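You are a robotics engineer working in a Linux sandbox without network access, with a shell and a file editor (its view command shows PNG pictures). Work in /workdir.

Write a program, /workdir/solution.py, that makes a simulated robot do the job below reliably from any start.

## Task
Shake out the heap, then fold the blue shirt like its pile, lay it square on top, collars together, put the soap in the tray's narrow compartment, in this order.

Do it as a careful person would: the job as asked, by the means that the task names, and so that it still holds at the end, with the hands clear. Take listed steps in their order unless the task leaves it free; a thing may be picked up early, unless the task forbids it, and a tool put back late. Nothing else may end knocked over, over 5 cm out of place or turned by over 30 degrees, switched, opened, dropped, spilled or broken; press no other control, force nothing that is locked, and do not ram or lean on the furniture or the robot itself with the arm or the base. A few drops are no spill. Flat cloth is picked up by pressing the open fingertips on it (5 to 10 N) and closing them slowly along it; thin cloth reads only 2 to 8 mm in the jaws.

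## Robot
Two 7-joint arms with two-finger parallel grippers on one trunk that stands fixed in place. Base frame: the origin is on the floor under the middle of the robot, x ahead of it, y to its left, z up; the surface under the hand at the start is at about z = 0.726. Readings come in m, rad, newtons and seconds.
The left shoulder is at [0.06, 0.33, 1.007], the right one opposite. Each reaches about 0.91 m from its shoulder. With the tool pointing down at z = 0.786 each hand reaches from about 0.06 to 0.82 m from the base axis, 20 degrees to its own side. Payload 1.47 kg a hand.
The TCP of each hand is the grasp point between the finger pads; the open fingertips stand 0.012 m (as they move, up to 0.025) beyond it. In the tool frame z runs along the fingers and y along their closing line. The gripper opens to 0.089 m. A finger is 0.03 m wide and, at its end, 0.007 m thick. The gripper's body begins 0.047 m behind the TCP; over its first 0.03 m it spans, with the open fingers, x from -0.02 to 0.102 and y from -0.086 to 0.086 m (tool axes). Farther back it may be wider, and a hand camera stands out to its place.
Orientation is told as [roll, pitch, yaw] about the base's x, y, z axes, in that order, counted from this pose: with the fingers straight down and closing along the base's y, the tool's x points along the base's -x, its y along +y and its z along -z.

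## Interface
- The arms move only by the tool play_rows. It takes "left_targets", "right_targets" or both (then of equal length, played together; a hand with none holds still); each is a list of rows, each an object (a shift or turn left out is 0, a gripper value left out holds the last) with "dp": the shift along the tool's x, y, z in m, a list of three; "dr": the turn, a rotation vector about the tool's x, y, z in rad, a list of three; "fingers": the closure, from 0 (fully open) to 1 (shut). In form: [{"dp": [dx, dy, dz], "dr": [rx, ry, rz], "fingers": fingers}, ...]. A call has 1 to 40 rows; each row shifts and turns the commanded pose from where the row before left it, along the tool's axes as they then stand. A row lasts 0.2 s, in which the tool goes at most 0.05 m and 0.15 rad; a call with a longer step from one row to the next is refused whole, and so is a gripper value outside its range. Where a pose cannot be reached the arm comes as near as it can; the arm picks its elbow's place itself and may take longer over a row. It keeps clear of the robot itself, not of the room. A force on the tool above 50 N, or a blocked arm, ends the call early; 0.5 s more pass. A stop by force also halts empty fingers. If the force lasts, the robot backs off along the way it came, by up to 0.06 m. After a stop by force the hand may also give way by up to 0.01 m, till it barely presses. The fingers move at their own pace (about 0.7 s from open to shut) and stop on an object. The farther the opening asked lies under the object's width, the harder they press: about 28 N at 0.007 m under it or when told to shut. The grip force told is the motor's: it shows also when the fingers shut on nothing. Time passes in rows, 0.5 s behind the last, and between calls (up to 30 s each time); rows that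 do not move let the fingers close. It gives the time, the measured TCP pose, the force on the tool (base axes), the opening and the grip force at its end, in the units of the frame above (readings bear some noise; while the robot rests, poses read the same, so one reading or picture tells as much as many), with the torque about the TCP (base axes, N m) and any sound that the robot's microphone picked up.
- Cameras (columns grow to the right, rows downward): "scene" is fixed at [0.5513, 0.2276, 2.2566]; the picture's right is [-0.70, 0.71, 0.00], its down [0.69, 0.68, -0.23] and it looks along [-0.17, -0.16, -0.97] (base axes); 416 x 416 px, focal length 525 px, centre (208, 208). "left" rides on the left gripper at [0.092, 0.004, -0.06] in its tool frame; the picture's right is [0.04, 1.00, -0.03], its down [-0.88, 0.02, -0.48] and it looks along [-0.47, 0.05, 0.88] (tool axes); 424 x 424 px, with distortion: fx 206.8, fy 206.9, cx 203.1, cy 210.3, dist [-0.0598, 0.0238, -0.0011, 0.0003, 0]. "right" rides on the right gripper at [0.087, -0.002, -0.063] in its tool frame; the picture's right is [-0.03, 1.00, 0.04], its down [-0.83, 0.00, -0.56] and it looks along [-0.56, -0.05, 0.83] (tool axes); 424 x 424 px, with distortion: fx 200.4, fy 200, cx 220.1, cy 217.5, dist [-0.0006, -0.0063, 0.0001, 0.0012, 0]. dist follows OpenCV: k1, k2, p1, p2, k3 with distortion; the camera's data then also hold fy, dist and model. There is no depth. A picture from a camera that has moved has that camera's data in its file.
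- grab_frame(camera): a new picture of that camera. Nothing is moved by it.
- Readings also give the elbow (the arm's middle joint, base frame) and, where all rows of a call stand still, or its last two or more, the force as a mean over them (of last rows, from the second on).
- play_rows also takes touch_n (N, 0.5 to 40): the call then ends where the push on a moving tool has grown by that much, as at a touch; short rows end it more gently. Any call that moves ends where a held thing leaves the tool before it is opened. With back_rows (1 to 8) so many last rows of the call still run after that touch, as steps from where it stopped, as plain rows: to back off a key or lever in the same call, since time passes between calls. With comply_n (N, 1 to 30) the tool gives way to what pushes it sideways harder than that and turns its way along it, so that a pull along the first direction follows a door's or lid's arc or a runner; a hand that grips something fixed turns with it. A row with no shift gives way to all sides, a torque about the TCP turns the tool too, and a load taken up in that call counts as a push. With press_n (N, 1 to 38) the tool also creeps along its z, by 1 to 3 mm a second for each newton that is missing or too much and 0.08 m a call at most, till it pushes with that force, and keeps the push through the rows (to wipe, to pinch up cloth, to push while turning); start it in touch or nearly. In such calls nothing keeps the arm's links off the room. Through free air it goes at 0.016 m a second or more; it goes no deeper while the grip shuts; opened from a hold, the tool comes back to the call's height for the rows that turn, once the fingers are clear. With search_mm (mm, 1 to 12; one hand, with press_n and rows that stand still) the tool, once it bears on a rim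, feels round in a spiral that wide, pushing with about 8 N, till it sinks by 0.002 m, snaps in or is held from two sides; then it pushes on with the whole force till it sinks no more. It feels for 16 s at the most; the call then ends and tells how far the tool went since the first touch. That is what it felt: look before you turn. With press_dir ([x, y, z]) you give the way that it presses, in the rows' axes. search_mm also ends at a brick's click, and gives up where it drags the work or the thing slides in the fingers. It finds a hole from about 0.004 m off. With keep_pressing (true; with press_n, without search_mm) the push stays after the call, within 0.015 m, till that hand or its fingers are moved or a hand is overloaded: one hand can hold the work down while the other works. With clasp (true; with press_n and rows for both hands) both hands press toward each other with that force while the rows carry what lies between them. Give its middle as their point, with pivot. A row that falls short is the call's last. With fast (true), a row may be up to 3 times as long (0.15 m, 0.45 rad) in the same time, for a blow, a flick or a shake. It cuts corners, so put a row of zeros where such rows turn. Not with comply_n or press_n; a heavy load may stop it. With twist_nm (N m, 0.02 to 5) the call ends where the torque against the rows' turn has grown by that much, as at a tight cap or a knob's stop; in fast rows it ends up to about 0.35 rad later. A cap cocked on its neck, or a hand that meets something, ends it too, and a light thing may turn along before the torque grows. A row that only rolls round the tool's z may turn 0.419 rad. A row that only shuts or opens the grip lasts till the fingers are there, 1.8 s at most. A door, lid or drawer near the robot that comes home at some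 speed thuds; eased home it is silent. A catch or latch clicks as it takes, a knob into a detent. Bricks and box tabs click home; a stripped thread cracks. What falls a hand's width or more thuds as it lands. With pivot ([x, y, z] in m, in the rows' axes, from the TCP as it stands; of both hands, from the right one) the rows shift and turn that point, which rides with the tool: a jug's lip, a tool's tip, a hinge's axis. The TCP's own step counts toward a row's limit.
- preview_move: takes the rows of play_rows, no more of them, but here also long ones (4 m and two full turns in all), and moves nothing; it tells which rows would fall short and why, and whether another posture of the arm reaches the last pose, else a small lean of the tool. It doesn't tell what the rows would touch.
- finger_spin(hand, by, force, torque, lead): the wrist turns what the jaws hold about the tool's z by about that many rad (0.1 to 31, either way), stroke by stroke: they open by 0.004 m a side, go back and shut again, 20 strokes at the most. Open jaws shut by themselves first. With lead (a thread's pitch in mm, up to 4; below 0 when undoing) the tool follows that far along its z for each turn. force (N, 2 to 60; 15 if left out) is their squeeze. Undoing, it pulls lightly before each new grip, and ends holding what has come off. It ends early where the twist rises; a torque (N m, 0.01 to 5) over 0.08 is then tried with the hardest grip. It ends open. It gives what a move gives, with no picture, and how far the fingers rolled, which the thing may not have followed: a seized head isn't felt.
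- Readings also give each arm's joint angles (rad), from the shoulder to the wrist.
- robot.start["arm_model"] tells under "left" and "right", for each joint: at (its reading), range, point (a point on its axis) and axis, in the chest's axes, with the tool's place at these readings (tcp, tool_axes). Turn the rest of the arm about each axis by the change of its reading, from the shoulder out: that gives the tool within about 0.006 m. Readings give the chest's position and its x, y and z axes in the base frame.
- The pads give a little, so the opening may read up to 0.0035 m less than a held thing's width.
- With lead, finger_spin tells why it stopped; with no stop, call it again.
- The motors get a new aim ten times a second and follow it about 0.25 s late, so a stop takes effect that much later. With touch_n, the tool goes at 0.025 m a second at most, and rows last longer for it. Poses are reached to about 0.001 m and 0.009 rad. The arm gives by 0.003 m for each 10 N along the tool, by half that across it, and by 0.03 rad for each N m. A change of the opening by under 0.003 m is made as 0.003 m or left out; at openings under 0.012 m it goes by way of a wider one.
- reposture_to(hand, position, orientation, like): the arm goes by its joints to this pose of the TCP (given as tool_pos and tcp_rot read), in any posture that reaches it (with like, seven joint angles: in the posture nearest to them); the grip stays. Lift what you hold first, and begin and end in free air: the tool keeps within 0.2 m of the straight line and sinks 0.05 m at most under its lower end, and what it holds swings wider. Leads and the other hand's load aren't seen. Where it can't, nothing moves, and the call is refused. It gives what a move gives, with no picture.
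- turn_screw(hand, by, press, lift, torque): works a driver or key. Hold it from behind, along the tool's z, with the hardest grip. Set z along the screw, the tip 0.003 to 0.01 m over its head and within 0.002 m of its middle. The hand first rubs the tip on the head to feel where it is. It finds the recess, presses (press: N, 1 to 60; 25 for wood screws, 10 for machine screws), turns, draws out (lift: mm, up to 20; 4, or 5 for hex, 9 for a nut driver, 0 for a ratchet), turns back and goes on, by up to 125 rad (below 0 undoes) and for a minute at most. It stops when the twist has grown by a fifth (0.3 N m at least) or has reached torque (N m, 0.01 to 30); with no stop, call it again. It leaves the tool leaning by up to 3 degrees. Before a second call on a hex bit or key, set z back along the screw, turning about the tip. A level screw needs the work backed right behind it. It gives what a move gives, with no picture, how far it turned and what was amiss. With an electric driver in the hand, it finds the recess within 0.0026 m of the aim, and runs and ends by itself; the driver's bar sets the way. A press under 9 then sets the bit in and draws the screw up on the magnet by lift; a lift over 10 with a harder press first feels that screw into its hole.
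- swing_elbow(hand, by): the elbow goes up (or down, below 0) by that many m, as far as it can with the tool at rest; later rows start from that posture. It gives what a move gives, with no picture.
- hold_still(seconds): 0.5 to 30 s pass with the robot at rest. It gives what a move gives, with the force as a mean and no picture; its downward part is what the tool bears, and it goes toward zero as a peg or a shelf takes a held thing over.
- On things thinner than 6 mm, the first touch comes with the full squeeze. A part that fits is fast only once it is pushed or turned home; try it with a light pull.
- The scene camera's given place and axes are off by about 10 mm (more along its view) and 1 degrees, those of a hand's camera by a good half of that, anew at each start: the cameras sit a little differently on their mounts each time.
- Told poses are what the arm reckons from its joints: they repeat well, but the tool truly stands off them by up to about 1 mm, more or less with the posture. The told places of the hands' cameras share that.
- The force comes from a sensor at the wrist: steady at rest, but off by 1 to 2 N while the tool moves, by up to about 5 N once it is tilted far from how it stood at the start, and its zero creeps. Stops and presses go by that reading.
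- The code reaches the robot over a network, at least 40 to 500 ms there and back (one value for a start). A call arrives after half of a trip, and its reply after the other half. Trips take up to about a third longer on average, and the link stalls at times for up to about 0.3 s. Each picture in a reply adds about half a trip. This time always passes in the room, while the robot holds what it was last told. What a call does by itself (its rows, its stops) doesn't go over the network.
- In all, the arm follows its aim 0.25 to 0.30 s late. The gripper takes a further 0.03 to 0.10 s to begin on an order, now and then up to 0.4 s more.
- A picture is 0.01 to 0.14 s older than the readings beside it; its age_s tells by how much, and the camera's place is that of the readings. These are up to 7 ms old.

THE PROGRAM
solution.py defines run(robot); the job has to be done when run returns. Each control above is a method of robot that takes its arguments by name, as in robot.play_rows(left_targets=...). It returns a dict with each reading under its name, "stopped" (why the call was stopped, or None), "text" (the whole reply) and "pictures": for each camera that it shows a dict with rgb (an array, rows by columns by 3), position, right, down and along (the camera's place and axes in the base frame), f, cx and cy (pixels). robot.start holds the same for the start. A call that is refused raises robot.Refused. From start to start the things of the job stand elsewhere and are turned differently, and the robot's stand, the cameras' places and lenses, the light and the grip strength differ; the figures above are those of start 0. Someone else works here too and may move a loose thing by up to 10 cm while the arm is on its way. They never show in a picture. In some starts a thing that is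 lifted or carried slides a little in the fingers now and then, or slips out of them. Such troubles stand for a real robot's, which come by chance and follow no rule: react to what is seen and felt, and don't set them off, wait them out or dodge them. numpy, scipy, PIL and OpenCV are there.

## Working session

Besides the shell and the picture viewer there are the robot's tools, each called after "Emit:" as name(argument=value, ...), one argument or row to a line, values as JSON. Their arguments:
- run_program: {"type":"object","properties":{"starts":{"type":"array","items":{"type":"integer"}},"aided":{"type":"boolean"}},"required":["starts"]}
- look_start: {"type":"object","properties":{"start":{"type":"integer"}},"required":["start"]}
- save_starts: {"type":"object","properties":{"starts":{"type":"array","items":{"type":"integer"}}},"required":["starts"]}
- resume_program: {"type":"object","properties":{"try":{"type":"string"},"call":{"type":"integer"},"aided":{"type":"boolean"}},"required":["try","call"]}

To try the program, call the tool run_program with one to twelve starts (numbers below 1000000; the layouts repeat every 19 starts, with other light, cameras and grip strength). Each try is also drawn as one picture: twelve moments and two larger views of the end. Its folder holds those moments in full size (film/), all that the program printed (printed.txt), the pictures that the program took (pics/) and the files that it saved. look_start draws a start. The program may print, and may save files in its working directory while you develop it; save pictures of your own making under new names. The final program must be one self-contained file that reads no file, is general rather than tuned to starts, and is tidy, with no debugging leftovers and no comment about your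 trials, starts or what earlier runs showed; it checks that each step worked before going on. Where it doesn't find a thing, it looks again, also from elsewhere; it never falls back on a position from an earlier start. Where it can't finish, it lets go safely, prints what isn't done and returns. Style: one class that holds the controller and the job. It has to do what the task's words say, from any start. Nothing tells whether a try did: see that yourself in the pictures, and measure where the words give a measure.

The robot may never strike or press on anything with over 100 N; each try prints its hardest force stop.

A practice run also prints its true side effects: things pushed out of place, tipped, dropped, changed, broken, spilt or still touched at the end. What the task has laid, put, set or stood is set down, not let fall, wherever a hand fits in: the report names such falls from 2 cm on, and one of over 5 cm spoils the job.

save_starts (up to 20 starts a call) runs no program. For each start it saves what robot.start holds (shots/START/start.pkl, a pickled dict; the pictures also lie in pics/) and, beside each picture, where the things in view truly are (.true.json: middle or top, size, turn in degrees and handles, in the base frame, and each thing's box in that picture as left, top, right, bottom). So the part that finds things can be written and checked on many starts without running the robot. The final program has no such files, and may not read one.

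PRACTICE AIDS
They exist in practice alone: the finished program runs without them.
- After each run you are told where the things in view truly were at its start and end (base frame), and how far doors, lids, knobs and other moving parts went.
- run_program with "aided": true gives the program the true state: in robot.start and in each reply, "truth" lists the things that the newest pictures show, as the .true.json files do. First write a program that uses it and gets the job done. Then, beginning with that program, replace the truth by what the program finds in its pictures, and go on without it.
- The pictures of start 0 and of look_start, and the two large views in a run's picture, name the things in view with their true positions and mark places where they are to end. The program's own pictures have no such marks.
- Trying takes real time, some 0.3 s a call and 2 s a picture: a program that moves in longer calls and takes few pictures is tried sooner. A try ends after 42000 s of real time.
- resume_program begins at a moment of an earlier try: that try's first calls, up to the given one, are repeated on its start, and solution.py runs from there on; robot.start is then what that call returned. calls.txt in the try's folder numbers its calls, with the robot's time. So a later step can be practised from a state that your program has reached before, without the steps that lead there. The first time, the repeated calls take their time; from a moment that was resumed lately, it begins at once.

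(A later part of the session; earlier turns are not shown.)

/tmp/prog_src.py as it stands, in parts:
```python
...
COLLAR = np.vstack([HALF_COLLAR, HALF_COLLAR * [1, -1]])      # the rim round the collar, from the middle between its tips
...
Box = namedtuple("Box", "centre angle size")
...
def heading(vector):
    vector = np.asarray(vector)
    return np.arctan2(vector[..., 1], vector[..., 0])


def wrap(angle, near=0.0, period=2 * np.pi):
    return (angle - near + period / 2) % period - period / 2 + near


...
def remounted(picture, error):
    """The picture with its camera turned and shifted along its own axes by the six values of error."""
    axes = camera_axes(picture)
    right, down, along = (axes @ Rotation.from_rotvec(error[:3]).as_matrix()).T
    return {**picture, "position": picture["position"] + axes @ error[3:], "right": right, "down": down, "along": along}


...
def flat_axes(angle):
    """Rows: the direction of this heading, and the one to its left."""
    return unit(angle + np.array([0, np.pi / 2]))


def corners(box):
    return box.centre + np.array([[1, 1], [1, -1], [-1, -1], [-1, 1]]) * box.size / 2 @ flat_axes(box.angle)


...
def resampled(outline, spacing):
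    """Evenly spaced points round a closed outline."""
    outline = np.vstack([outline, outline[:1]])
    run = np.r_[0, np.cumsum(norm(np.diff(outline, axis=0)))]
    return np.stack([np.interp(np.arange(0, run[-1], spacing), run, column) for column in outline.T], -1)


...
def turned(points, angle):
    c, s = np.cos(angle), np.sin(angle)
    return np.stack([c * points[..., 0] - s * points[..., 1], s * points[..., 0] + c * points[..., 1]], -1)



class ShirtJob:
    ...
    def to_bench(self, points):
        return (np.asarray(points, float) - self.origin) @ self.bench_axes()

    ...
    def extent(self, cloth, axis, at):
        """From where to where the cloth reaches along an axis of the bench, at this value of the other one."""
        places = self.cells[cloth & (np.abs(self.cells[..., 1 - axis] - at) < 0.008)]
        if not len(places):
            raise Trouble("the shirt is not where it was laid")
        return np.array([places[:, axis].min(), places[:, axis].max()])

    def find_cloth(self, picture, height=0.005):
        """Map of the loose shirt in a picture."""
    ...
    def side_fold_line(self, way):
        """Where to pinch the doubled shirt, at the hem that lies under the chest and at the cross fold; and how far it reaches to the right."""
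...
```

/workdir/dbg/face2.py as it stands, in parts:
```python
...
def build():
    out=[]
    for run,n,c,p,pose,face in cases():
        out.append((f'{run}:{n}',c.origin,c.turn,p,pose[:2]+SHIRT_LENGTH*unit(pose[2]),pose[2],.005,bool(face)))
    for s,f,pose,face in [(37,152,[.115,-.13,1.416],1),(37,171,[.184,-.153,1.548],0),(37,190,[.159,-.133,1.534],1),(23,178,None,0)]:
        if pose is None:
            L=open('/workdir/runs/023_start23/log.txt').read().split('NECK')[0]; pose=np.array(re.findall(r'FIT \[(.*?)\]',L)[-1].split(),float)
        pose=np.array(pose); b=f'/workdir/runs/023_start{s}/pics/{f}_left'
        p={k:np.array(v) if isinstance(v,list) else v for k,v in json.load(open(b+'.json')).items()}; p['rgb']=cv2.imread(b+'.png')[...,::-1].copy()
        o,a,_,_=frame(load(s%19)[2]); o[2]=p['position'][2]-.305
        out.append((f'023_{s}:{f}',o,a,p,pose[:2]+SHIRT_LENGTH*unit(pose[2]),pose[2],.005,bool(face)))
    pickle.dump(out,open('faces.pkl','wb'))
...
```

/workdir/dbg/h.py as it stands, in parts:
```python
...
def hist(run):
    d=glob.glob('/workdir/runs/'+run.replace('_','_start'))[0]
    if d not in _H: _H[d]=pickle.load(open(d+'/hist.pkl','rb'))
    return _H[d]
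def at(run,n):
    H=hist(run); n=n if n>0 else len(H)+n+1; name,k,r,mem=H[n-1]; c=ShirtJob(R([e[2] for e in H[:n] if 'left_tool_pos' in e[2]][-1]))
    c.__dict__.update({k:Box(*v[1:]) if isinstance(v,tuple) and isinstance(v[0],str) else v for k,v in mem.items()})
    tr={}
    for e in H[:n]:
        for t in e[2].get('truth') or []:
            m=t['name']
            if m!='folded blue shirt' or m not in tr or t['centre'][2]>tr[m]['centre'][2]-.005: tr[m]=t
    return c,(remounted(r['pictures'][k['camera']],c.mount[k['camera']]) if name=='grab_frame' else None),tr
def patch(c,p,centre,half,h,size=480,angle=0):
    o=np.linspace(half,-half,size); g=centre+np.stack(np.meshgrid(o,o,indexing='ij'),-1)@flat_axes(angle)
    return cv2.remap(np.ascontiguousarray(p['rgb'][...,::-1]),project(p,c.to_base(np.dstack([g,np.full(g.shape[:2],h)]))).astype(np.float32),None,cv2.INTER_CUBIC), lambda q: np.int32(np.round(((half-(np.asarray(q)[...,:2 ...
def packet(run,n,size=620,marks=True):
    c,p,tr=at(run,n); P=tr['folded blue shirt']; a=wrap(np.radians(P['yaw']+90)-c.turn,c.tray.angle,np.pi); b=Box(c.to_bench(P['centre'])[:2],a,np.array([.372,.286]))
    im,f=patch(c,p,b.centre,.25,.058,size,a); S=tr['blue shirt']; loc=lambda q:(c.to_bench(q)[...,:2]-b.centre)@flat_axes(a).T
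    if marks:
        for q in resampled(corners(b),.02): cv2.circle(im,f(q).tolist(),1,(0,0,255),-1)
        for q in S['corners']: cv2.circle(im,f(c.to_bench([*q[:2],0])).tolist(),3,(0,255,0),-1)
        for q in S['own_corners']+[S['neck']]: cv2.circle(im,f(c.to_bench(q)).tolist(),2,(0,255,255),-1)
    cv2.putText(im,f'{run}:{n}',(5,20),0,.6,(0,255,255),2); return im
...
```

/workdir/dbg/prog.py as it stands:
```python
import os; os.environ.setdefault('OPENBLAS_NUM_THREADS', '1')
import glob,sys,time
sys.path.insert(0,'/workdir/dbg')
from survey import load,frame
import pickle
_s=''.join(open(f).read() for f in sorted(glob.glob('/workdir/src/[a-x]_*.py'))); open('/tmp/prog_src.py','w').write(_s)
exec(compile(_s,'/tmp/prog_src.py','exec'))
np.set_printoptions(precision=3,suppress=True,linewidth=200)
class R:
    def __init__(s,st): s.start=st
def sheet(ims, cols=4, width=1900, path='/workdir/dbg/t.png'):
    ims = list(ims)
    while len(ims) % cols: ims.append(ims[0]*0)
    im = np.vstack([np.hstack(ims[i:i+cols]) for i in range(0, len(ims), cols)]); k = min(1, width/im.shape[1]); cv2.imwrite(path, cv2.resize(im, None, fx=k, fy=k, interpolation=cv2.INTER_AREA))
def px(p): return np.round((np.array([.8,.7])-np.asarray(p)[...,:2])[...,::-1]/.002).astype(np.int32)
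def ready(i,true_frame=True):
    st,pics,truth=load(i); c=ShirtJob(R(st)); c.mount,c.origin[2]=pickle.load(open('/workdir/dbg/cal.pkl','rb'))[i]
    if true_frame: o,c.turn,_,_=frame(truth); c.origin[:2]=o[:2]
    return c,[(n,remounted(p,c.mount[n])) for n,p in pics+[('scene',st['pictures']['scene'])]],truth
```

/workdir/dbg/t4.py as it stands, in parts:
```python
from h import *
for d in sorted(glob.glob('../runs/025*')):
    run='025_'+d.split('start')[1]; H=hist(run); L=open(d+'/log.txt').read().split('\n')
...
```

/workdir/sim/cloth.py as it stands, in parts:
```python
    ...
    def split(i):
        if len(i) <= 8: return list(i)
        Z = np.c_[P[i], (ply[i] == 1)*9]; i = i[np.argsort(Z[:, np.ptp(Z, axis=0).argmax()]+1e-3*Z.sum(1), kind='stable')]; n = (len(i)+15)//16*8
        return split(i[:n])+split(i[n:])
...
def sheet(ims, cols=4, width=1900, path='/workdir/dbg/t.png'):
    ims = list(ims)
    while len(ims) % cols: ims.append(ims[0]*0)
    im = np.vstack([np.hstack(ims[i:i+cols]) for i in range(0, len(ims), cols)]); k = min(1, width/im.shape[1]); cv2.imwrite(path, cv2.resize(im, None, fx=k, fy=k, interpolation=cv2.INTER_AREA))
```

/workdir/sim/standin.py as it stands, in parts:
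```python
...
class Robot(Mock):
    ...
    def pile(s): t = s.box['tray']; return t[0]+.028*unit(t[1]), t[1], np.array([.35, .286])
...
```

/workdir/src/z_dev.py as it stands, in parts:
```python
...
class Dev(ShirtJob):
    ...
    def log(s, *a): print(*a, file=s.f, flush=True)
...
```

View /workdir/dbg/t.png

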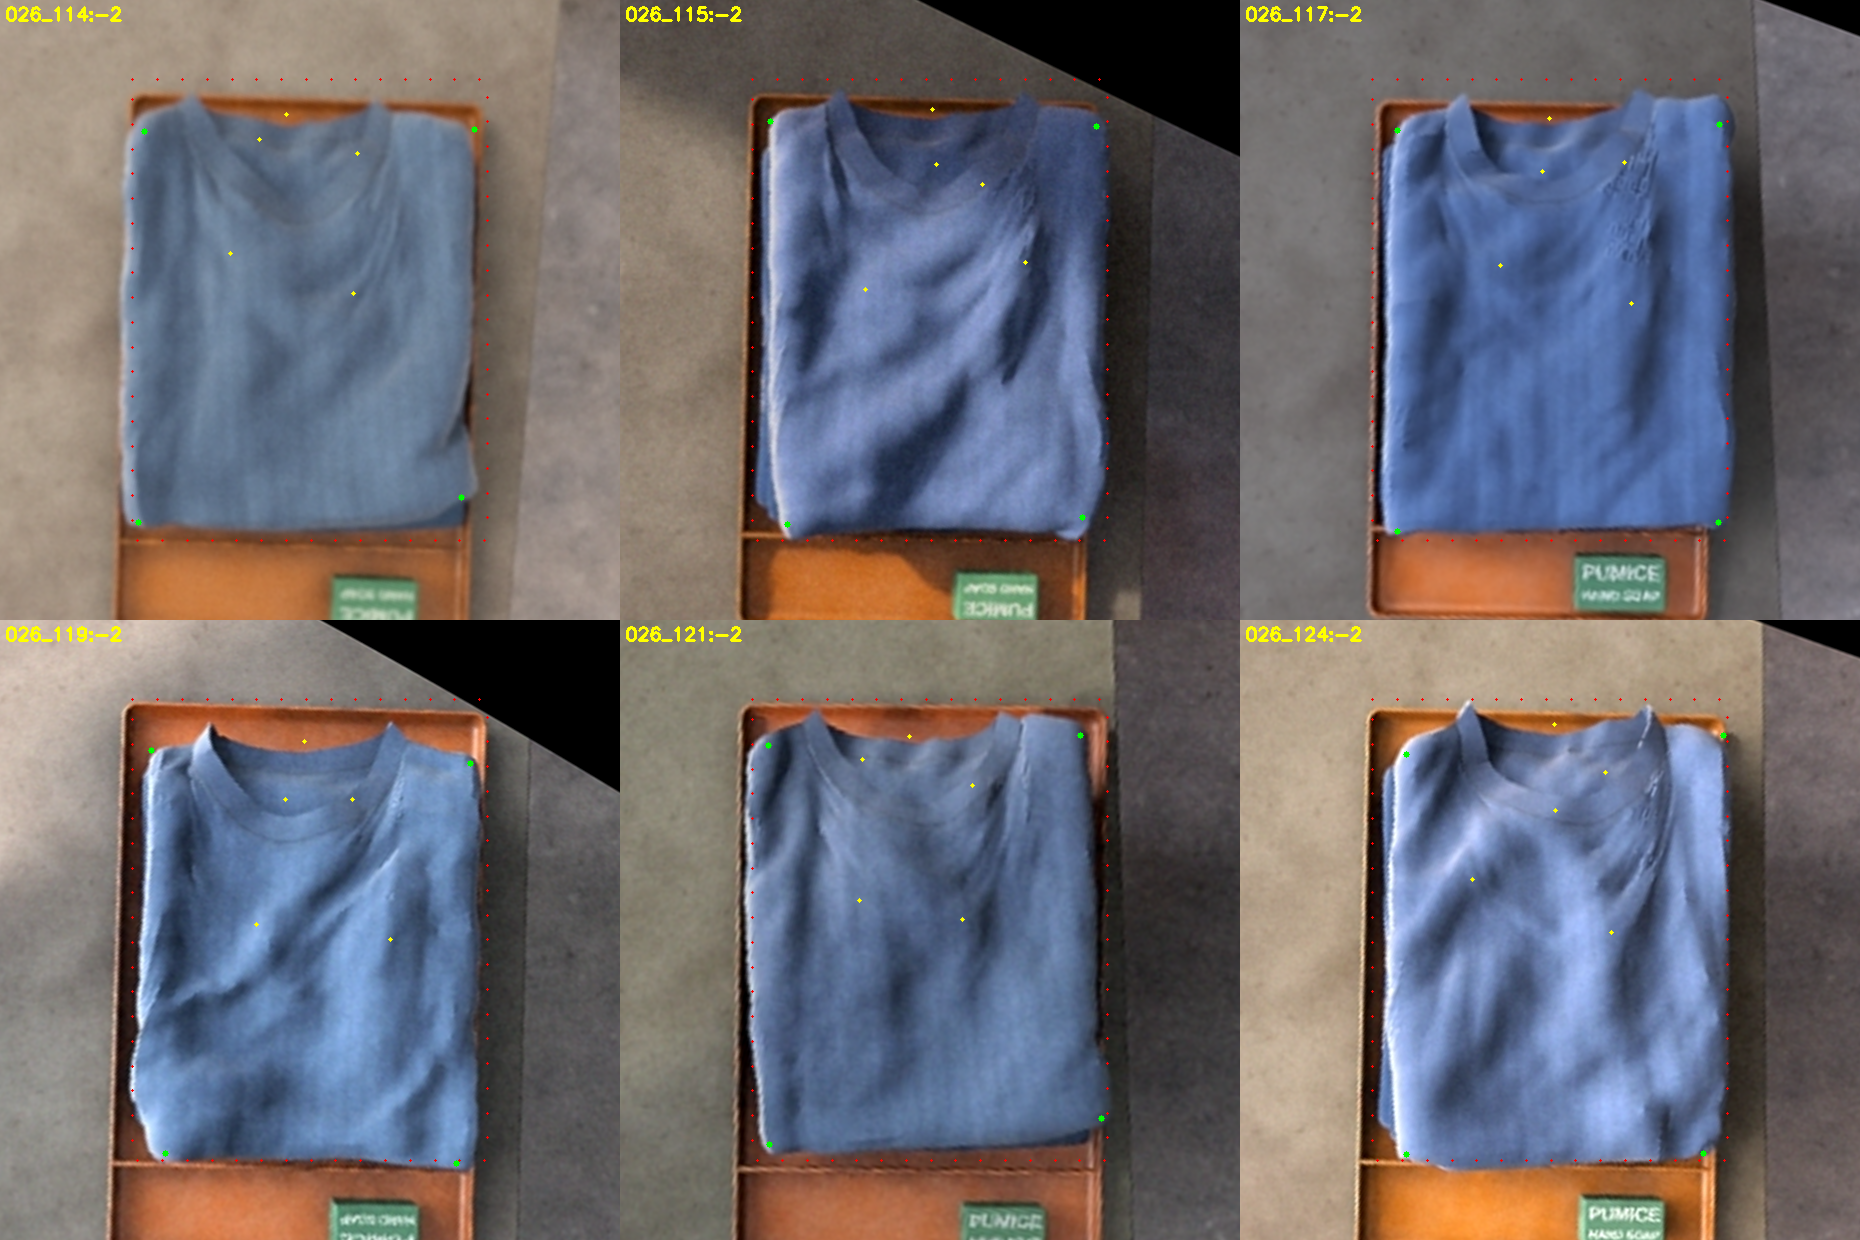

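```bash
cd /workdir/dbg; cat > meas.py <<'E'
from h import *
for d in sorted(glob.glob('../runs/'+sys.argv[1]+'*')):
    run=d.split('/')[-1].replace('start',''); c,p,tr=at(run,-2); S,P=tr['blue shirt'],tr['folded blue shirt']
    if len(sys.argv)>2: print(S); print(P)
    a=wrap(np.radians(P['yaw']+90)-c.turn,c.tray.angle,np.pi); loc=lambda q:np.int32(1000*(c.to_bench([*q[:2],0])[:2]-c.to_bench(P['centre'])[:2])@flat_axes(a).T)
    print(run,'mid',loc(S['centre']),'size',S['size'],'pile',P['size'],'yaw',wrap(S.get('yaw',0)-P['yaw'],0,90),'neck',loc(S['neck']),'corners',*[loc(q) for q in S['corners']],'own',*[loc(q) for q in S['own_corners']])
E
python3 meas.py 026_start114 v; python3 meas.py 026; cd ..; ./lg 026_124 38 70; cat runs/026_start124/printed.txt; ls runs/026_start124; python3 - <<'E'
import sys; sys.path.insert(0,'/workdir/dbg')
from h import *
H=hist('026_124')
for i,e in enumerate(H):
    if 'left the tool' in (e[2].get('stopped') or ''): print(i+1,e[2]['text'][:900]); print([np.round(r['dp'],3) for r in e[1]['left_targets']]); break
E
```

```text
{'name': 'blue shirt', 'centre': [0.624, -0.44, 0.783], 'corners': [[0.456, -0.324, 0.804], [0.499, -0.582, 0.788], [0.796, -0.567, 0.779], [0.771, -0.301, 0.803]], 'top_z': 0.821, 'own_corners': [[0.773, -0.394, 0.775], [0.768, -0.474, 0.771], [0.679, -0.379, 0.77], [0.655, -0.481, 0.778]], 'lies_open': 0.27, 'neck': [0.795, -0.414, 0.775]}
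{'name': 'folded blue shirt', 'centre': [0.639, -0.447, 0.759], 'size': [0.286, 0.372, 0.02], 'yaw': -85.0, 'tilt': 0, 'foot_top_z': [0.75, 0.769]}
[39] pic left locate_soap/look_at .12
 find_soap Box(centre=([.119, .411]), angle=(1.03037695917263), size=([.072, .042]))
[41] clear_bench/carry_soap 2s t=65.0 l:[.119 .411 .034] w=72.0 [-.2 -.2 .]
[42] clear_bench/carry_soap 3s t=66.8 l:[.119 .411 .011] w=72.0 [-.2 -.1 .3]
[43] clear_bench/carry_soap 3s t=68.5 l:[.119 .41 .011] w=42.4 [-.3 -.4 .2]
[44] clear_bench/carry_soap 2s t=69.8 row 4 (left hand): the held thing left the tool; the commanded pose is now the l:[.124 .411 .119] w=.0 [-.5 -.1 -.5]
LET GO stopped in row 4 (left hand): the held thing left the tool; the commanded pose is now the measured one
[45] let_go/let_go 3s t=71.2 l:[.124 .411 .119] w=30.0 [-.2 -.2 .] r:[.138 -.321 .53] w=88.7 [.7 -.2 -.1]
[46] let_go/let_go 3s t=72.8 l:[.124 .411 .2] w=88.7 [. . -.1] r:[.138 -.321 .529] w=88.7 [.5 -.1 .]
[49] pic left locate_soap/look_at .12
 find_soap Box(centre=([.119, .408]), angle=(.9827937939229935), size=([.073, .042]))
[51] clear_bench/carry_soap 2s t=83.6 l:[.119 .409 .036] w=71.6 [-.1 -.4 .3]
[52] clear_bench/carry_soap 3s t=85.3 l:[.119 .409 .009] w=71.6 [-.3 -.2 .2]
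[53] clear_bench/carry_soap 4s t=87.1 l:[.119 .408 .009] w=42.8 [-.1 -.3 .1]
[54] clear_bench/carry_soap 3s t=88.7 row 6 (left hand): the held thing left the tool; the commanded pose is now the l:[.159 .418 .12] w=.0 [. -.4 .1] heard: thud
LET GO stopped in row 6 (left hand): the held thing left the tool; the commanded pose is now the measured one
[55] let_go/let_go 2s t=89.9 l:[.16 .418 .12] w=30.0 [-.2 -.3 .] r:[.138 -.321 .53] w=88.7 [.8 -.1 -.1]
[56] let_go/let_go 3s t=91.5 l:[.159 .418 .2] w=88.3 [-.2 -.2 -.1] r:[.138 -.321 .53] w=88.7 [.7 -. .1]
[59] pic left locate_soap/look_at .12
 find_soap Box(centre=([.121, .408]), angle=(.9994587907602733), size=([.073, .042]))
[61] clear_bench/carry_soap 3s t=102.1 l:[.121 .408 .035] w=71.6 [. -.1 .2]
[62] clear_bench/carry_soap 3s t=103.7 l:[.121 .408 .01] w=71.6 [-.2 -.1 .1]
[63] clear_bench/carry_soap 3s t=105.5 l:[.122 .408 .01] w=42.4 [.2 -.3 .]
[64] clear_bench/carry_soap 11s t=110.3 l:[.394 .472 .033] w=42.4 [-.3 -.4 -.2]
[65] clear_bench/carry_soap 4s t=112.0 row 1 (left hand): TOUCH l:[.391 .472 .014] w=42.4 [-.1 .2 .1]
[66] clear_bench/carry_soap 2s t=113.1 l:[.391 .472 .014] w=54.0 [-.2 -.1 .]
[67] clear_bench/carry_soap 3s t=115.1 l:[.392 .472 .154] w=88.7 [-.1 -.3 -.2]
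[69] pic left locate_soap/look_at .12
 find_soap Box(centre=([.388, .472]), angle=(.0), size=([.072, .044]))
calls.txt
film
film.png
hist.pkl
log.txt
pics
printed.txt
solution.py
v090.png
v111.png
v126.png
v142.png
v157.png
v169.png
v170.png
v180.png
v192.png
v288.png
v289.png
44 t: 69.8
left_tool_pos: [0.4553, 0.1962, 0.8823]
left_tcp_rot: [-0.003, 0.0, 0.946]
left_wrist_force: [-0.5, 0.0, -0.5]
left_torque: [0.02, -0.06, 0.0]
left_gripper_width: 0.0
left_finger_force: 21.8
left_joint angles: [0.41, -0.059, -0.082, 2.37, -0.007, 0.827, -1.864]
left_elbow: [0.0939, 0.32, 1.303]
right_tool_pos: [0.3714, -0.526, 1.2891]
right_tcp_rot: [0.004, 0.529, 2.583]
right_wrist_force: [0.8, -0.3, -0.2]
right_torque: [0.06, 0.09, -0.03]
right_gripper_width: 0.0887
right_finger_force: 0.0
right_joint angles: [-0.567, -0.595, 0.003, 1.834, 0.002, 1.374, -0.005]
right_elbow: [-0.0421, -0.2649, 1.279]
left joints allow a turn about the tool's z of: [1.222, -4.887]
chest position: [-0.0001, 0.0001, 1.0071]
chest axes: [[1.0, 0.0001, -0.0001], [-0.0001, 1.0, 0.0], [0.0001, 0.0, 1.0]]
stopped in row 4 (left hand): the held thing left the tool; the commanded pose is now the measured 
[array([ 0.   , -0.   , -0.037]), array([ 0.   , -0.   , -0.037]), array([ 0.   , -0.   , -0.037]), array([-0.012, -0.013,  0.   ]), array([-0.01 , -0.014,  0.   ]), array([-0.008, -0.015,  0.   ]), array([-0.006, -0.016,  0.   ]), array([-0.004, -0.017,  0.   ]), array([-0.002, -0.017,  0.   ]), array([ 0.001, -0.017,  0.   ]), array([ 0.003, -0.017,  0.   ]), array([ 0.005, -0.017,  0.   ]), array([ 0.007, -0.016,  0.   ]), array([ 0.009, -0.015,  0.   ]), array([ 0.011, -0.013,  0.   ]), array([ 0.013, -0.012,  0.   ]), array([ 0.014, -0.01 ,  0.   ]), array([ 0.015, -0.008,  0.001]), array([ 0.016, -0.006,  0.001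]), array([-0.001, -0.   ,  0.044]), array([-0.   , -0.   ,  0.044])]Traceback (most recent call last):
  File "/workdir/dbg/meas.py", line 6, in <module>
    print(run,'mid',loc(S['centre']),'size',S['size'],'pile',P['size'],'yaw',wrap(S.get('yaw',0)-P['yaw'],0,90),'neck',loc(S['neck']),'corners',*[loc(q) for q in S['corners']],'own',*[loc(q) for q in S['own_corners']])
                                            ~^^^^^^^^
KeyError: 'size'
Traceback (most recent call last):
  File "/workdir/dbg/meas.py", line 6, in <module>
    print(run,'mid',loc(S['centre']),'size',S['size'],'pile',P['size'],'yaw',wrap(S.get('yaw',0)-P['yaw'],0,90),'neck',loc(S['neck']),'corners',*[loc(q) for q in S['corners']],'own',*[loc(q) for q in S['own_corners']])
                                            ~^^^^^^^^
KeyError: 'size'
```

View /workdir/runs/026_start124/film.png

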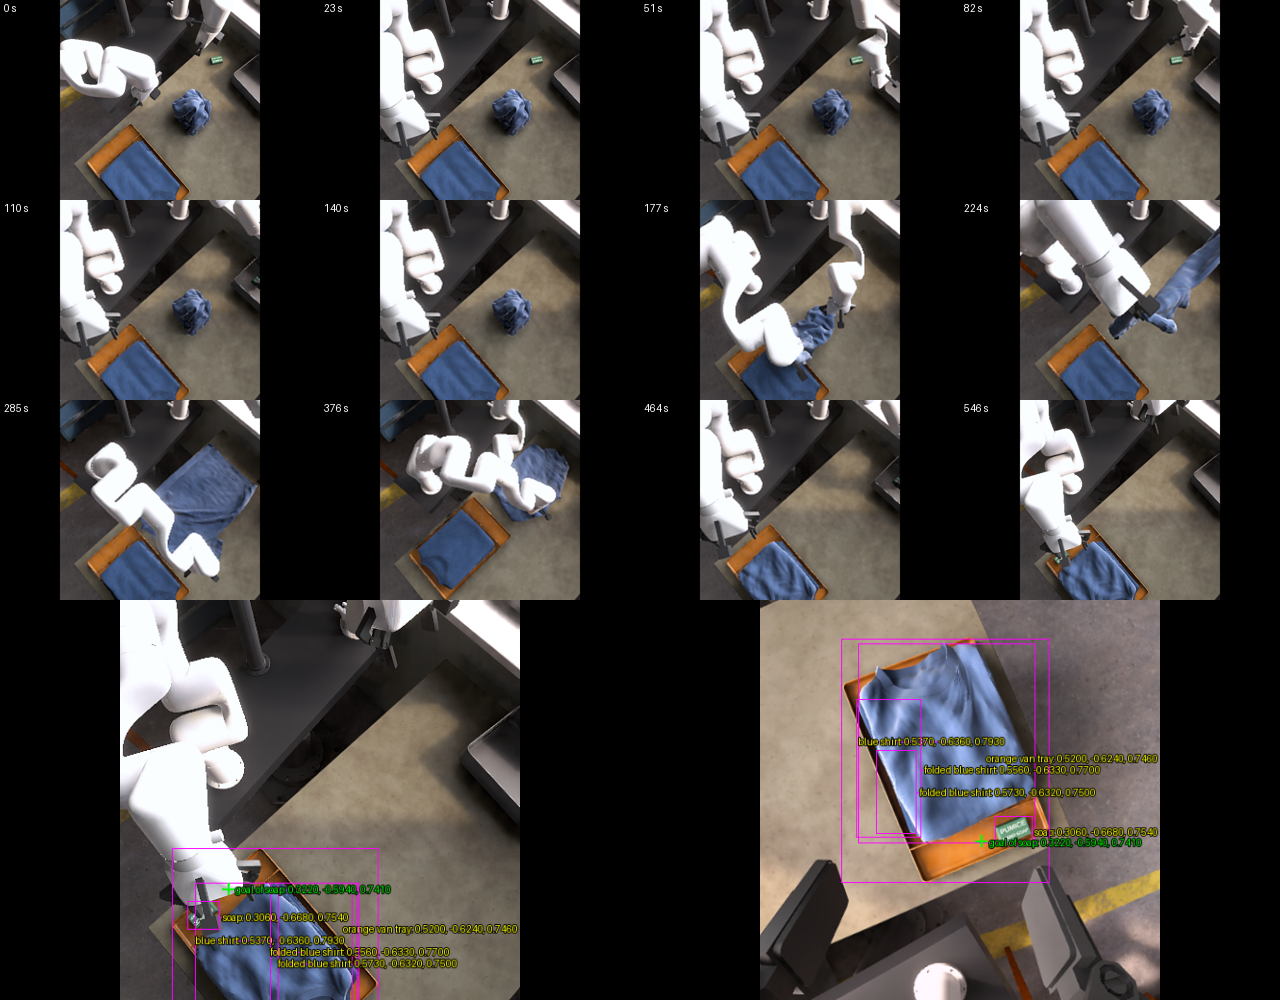

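```bash
cd /workdir/dbg; cat > meas.py <<'E'
from h import *
for d in sorted(glob.glob('../runs/'+sys.argv[1]+'*')):
    run=d.split('/')[-1].replace('start',''); c,p,tr=at(run,-2)
    if 'folded blue shirt' not in tr or not c.tray: continue
    S,P=tr['blue shirt'],tr['folded blue shirt']
    a=wrap(np.radians(P['yaw']+90)-c.turn,c.tray.angle,np.pi); loc=lambda q:np.int32(1000*np.r_[(c.to_bench(q)[:2]-c.to_bench(P['centre'])[:2])@flat_axes(a).T,q[2]-P['foot_top_z'][1]])
    K=np.array([loc(q) for q in S['corners']]); K=K[np.argsort(heading(K))]
    print(run,'mid',loc(S['centre']),'top',int(1000*(S['top_z']-P['foot_top_z'][1])),P['size'],'neck',loc(S['neck']),'corners',*K,'hem',*[loc(q)[:2] for q in S['own_corners'][:2]])
E
python3 meas.py 026;python3 meas.py 024; cat > t4.py <<'E'
from h import *
ims=[]
for run in ('025_95','025_107','026_119'):
    L=open(glob.glob('../runs/'+run.replace('_','_start'))[0]+'/log.txt').read().split('\n')
    ns=[int(l[1:l.index(']')]) for l in L if 'pic right locate_tray' in l]
    for n in (18,ns[-2] if run<'026' else ns[3]):
        c,p,tr=at(run,n)
        if p is None: c,p,tr=at(run,ns[1])
        c2=at(run,ns[1])[0]
        if n==18:
            H=hist(run); n=[i+1 for i,e in enumerate(H) if e[0]=='grab_frame' and e[1]['camera']=='right'][3]; p=remounted(H[n-1][2]['pictures']['right'],c2.mount['right']); c=c2; tr=at(run,ns[1])[2]
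        P=tr['folded blue shirt']; a=wrap(np.radians(P['yaw']+90)-c.turn,c.tray.angle,np.pi); b=Box(c.to_bench(P['centre'])[:2],a,np.array([.372,.286]))
        im,f=patch(c,p,b.centre,.25,.036,620,a)
        for q in resampled(corners(b),.02): cv2.circle(im,f(q).tolist(),1,(0,0,255),-1)
        ims.append(im)
sheet(ims,3)
E
python3 t4.py
```

```text
026_114 mid [-14   8  14] top 51 [0.286, 0.372, 0.02] neck [158  19   6] corners [-151 -122   19] [ 145 -133   10] [144 133  34] [-171  138   35] hem [138  41] [126 -38]
026_115 mid [-17  -5  14] top 42 [0.286, 0.372, 0.02] neck [162  -1   2] corners [-167 -123   32] [ 148 -134   25] [152 128  11] [-173  115   29] hem [117  -5] [101 -42]
026_117 mid [-18  -7  14] top 48 [0.286, 0.372, 0.02] neck [154   0   5] corners [-171 -136   28] [ 149 -136   34] [144 123   9] [-179  122   24] hem [111   5] [119 -59]
026_119 mid [-31  -1  14] top 51 [0.286, 0.372, 0.02] neck [151   4   2] corners [-188 -118   40] [ 134 -129   24] [144 128  10] [-180  116   29] hem [105  19] [105 -34]
026_121 mid [-15   3  14] top 48 [0.286, 0.372, 0.02] neck [156  16   3] corners [-152 -138   27] [ 157 -121   22] [149 130  14] [-172  129   24] hem [137  54] [116 -33]
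026_124 mid [-18  -5  13] top 50 [0.286, 0.372, 0.02] neck [165  -3   2] corners [-180 -123   22] [ 157 -139   10] [141 116  15] [-181  115   25] hem [96 -4] [127 -44]
024_21 mid [-10  -2  13] top 51 [0.286, 0.372, 0.02] neck [164  29   2] corners [-153 -122   33] [ 160 -135   27] [162 133  21] [-175  130   24] hem [118 -12] [127 -85]
024_28 mid [-18   1  12] top 44 [0.286, 0.372, 0.02] neck [162 -23   3] corners [-177 -126   31] [ 142 -137   12] [140 124  19] [-160  137   32] hem [116  19] [123 -15]
024_29 mid [-88 468   1] top 124 [0.286, 0.372, 0.02] neck [  9 368 -36] corners [ 17 373 -32] [ -2 532 -19] [-161  572  -41] [-189  408   23] hem [-179  485] [-50 510]
```

View /workdir/dbg/t.png

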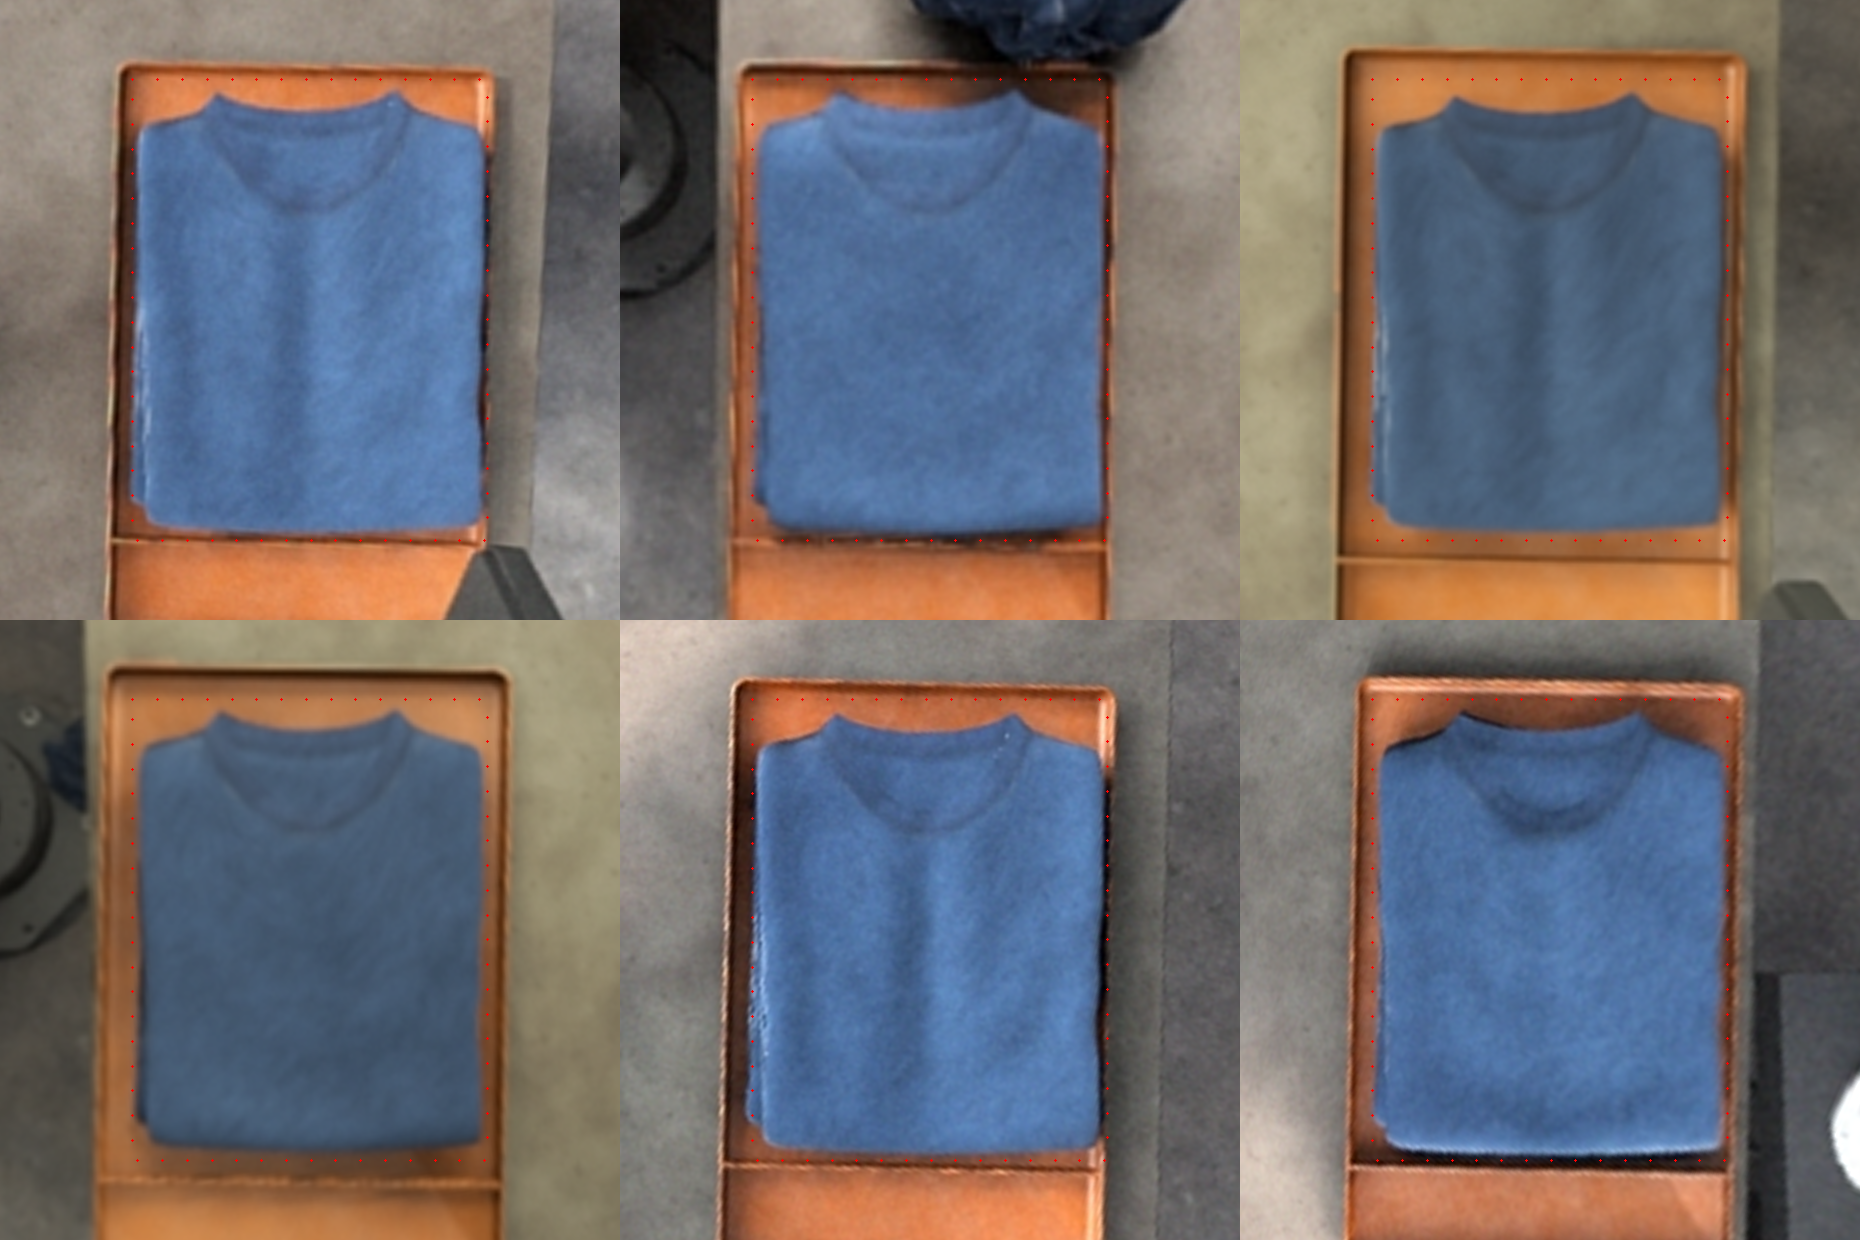

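```bash
cd /workdir/dbg; cat > stages.py <<'E'
from h import *
ims=[[],[]]
for d in sorted(glob.glob('../runs/'+sys.argv[1]+'*')):
    run=d.split('/')[-1].replace('start',''); L=open(d+'/log.txt').read().split('\n'); n=0; flat=dbl=None
    for l in L:
        if l[:1]=='[' and l[1:2].isdigit() and ' pic ' in l: n=int(l[1:l.index(']')])
        if l.startswith('OUTLINE'): flat=n; way=-np.sign(float(l.split(']')[0].split()[-1]))
        if l.startswith('LINE'): dbl=n
    if not dbl: continue
    c,p,tr=at(run,flat); im,f=patch(c,p,np.array([.28,.15]),.38,.005,480); cv2.putText(im,run,(5,20),0,.6,(0,255,255),2); ims[0].append(im)
    c,p,tr=at(run,dbl); c.picture=lambda cam:p; got=[]; fc=c.find_collar; c.find_collar=lambda *a:(got.append(fc(*a)),got[-1])[1]
    line,_=c.side_fold_line(way); im,f=patch(c,p,np.array([.25,.24]),.32,.008,480); K=got[0]
    for q in line: cv2.circle(im,f(q).tolist(),3,(0,0,255),-1)
    for q in K[:2]+turned(COLLAR,K[2]): cv2.circle(im,f(q).tolist(),1,(0,255,0),-1)
    S=tr['blue shirt']
    for q in S['own_corners']+[S['neck']]: cv2.circle(im,f(c.to_bench(q)).tolist(),2,(0,255,255),-1)
    e=c.extent(c.find_cloth(p),0,K[1]); print(run,way,'len %.3f'%abs(K[0]-e[::int(way)][0]),'neck err',turned(c.to_bench(S['neck'])[:2]-K[:2],-K[2]),c.pile.size)
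    ims[1].append(im)
sheet([im for pair in zip(*ims) for im in pair],4)
E
python3 stages.py 026
```

```text
026_114 -1.0 len 0.358 neck err [-0.022  0.008] [0.351 0.275]
026_115 1.0 len 0.364 neck err [-0.021 -0.001] [0.352 0.283]
026_117 1.0 len 0.354 neck err [-0.024  0.005] [0.349 0.283]
026_119 1.0 len 0.352 neck err [-0.015 -0.001] [0.356 0.276]
026_121 -1.0 len 0.354 neck err [-0.022  0.008] [0.354 0.278]
026_124 1.0 len 0.368 neck err [-0.021 -0.002] [0.357 0.28 ]
```

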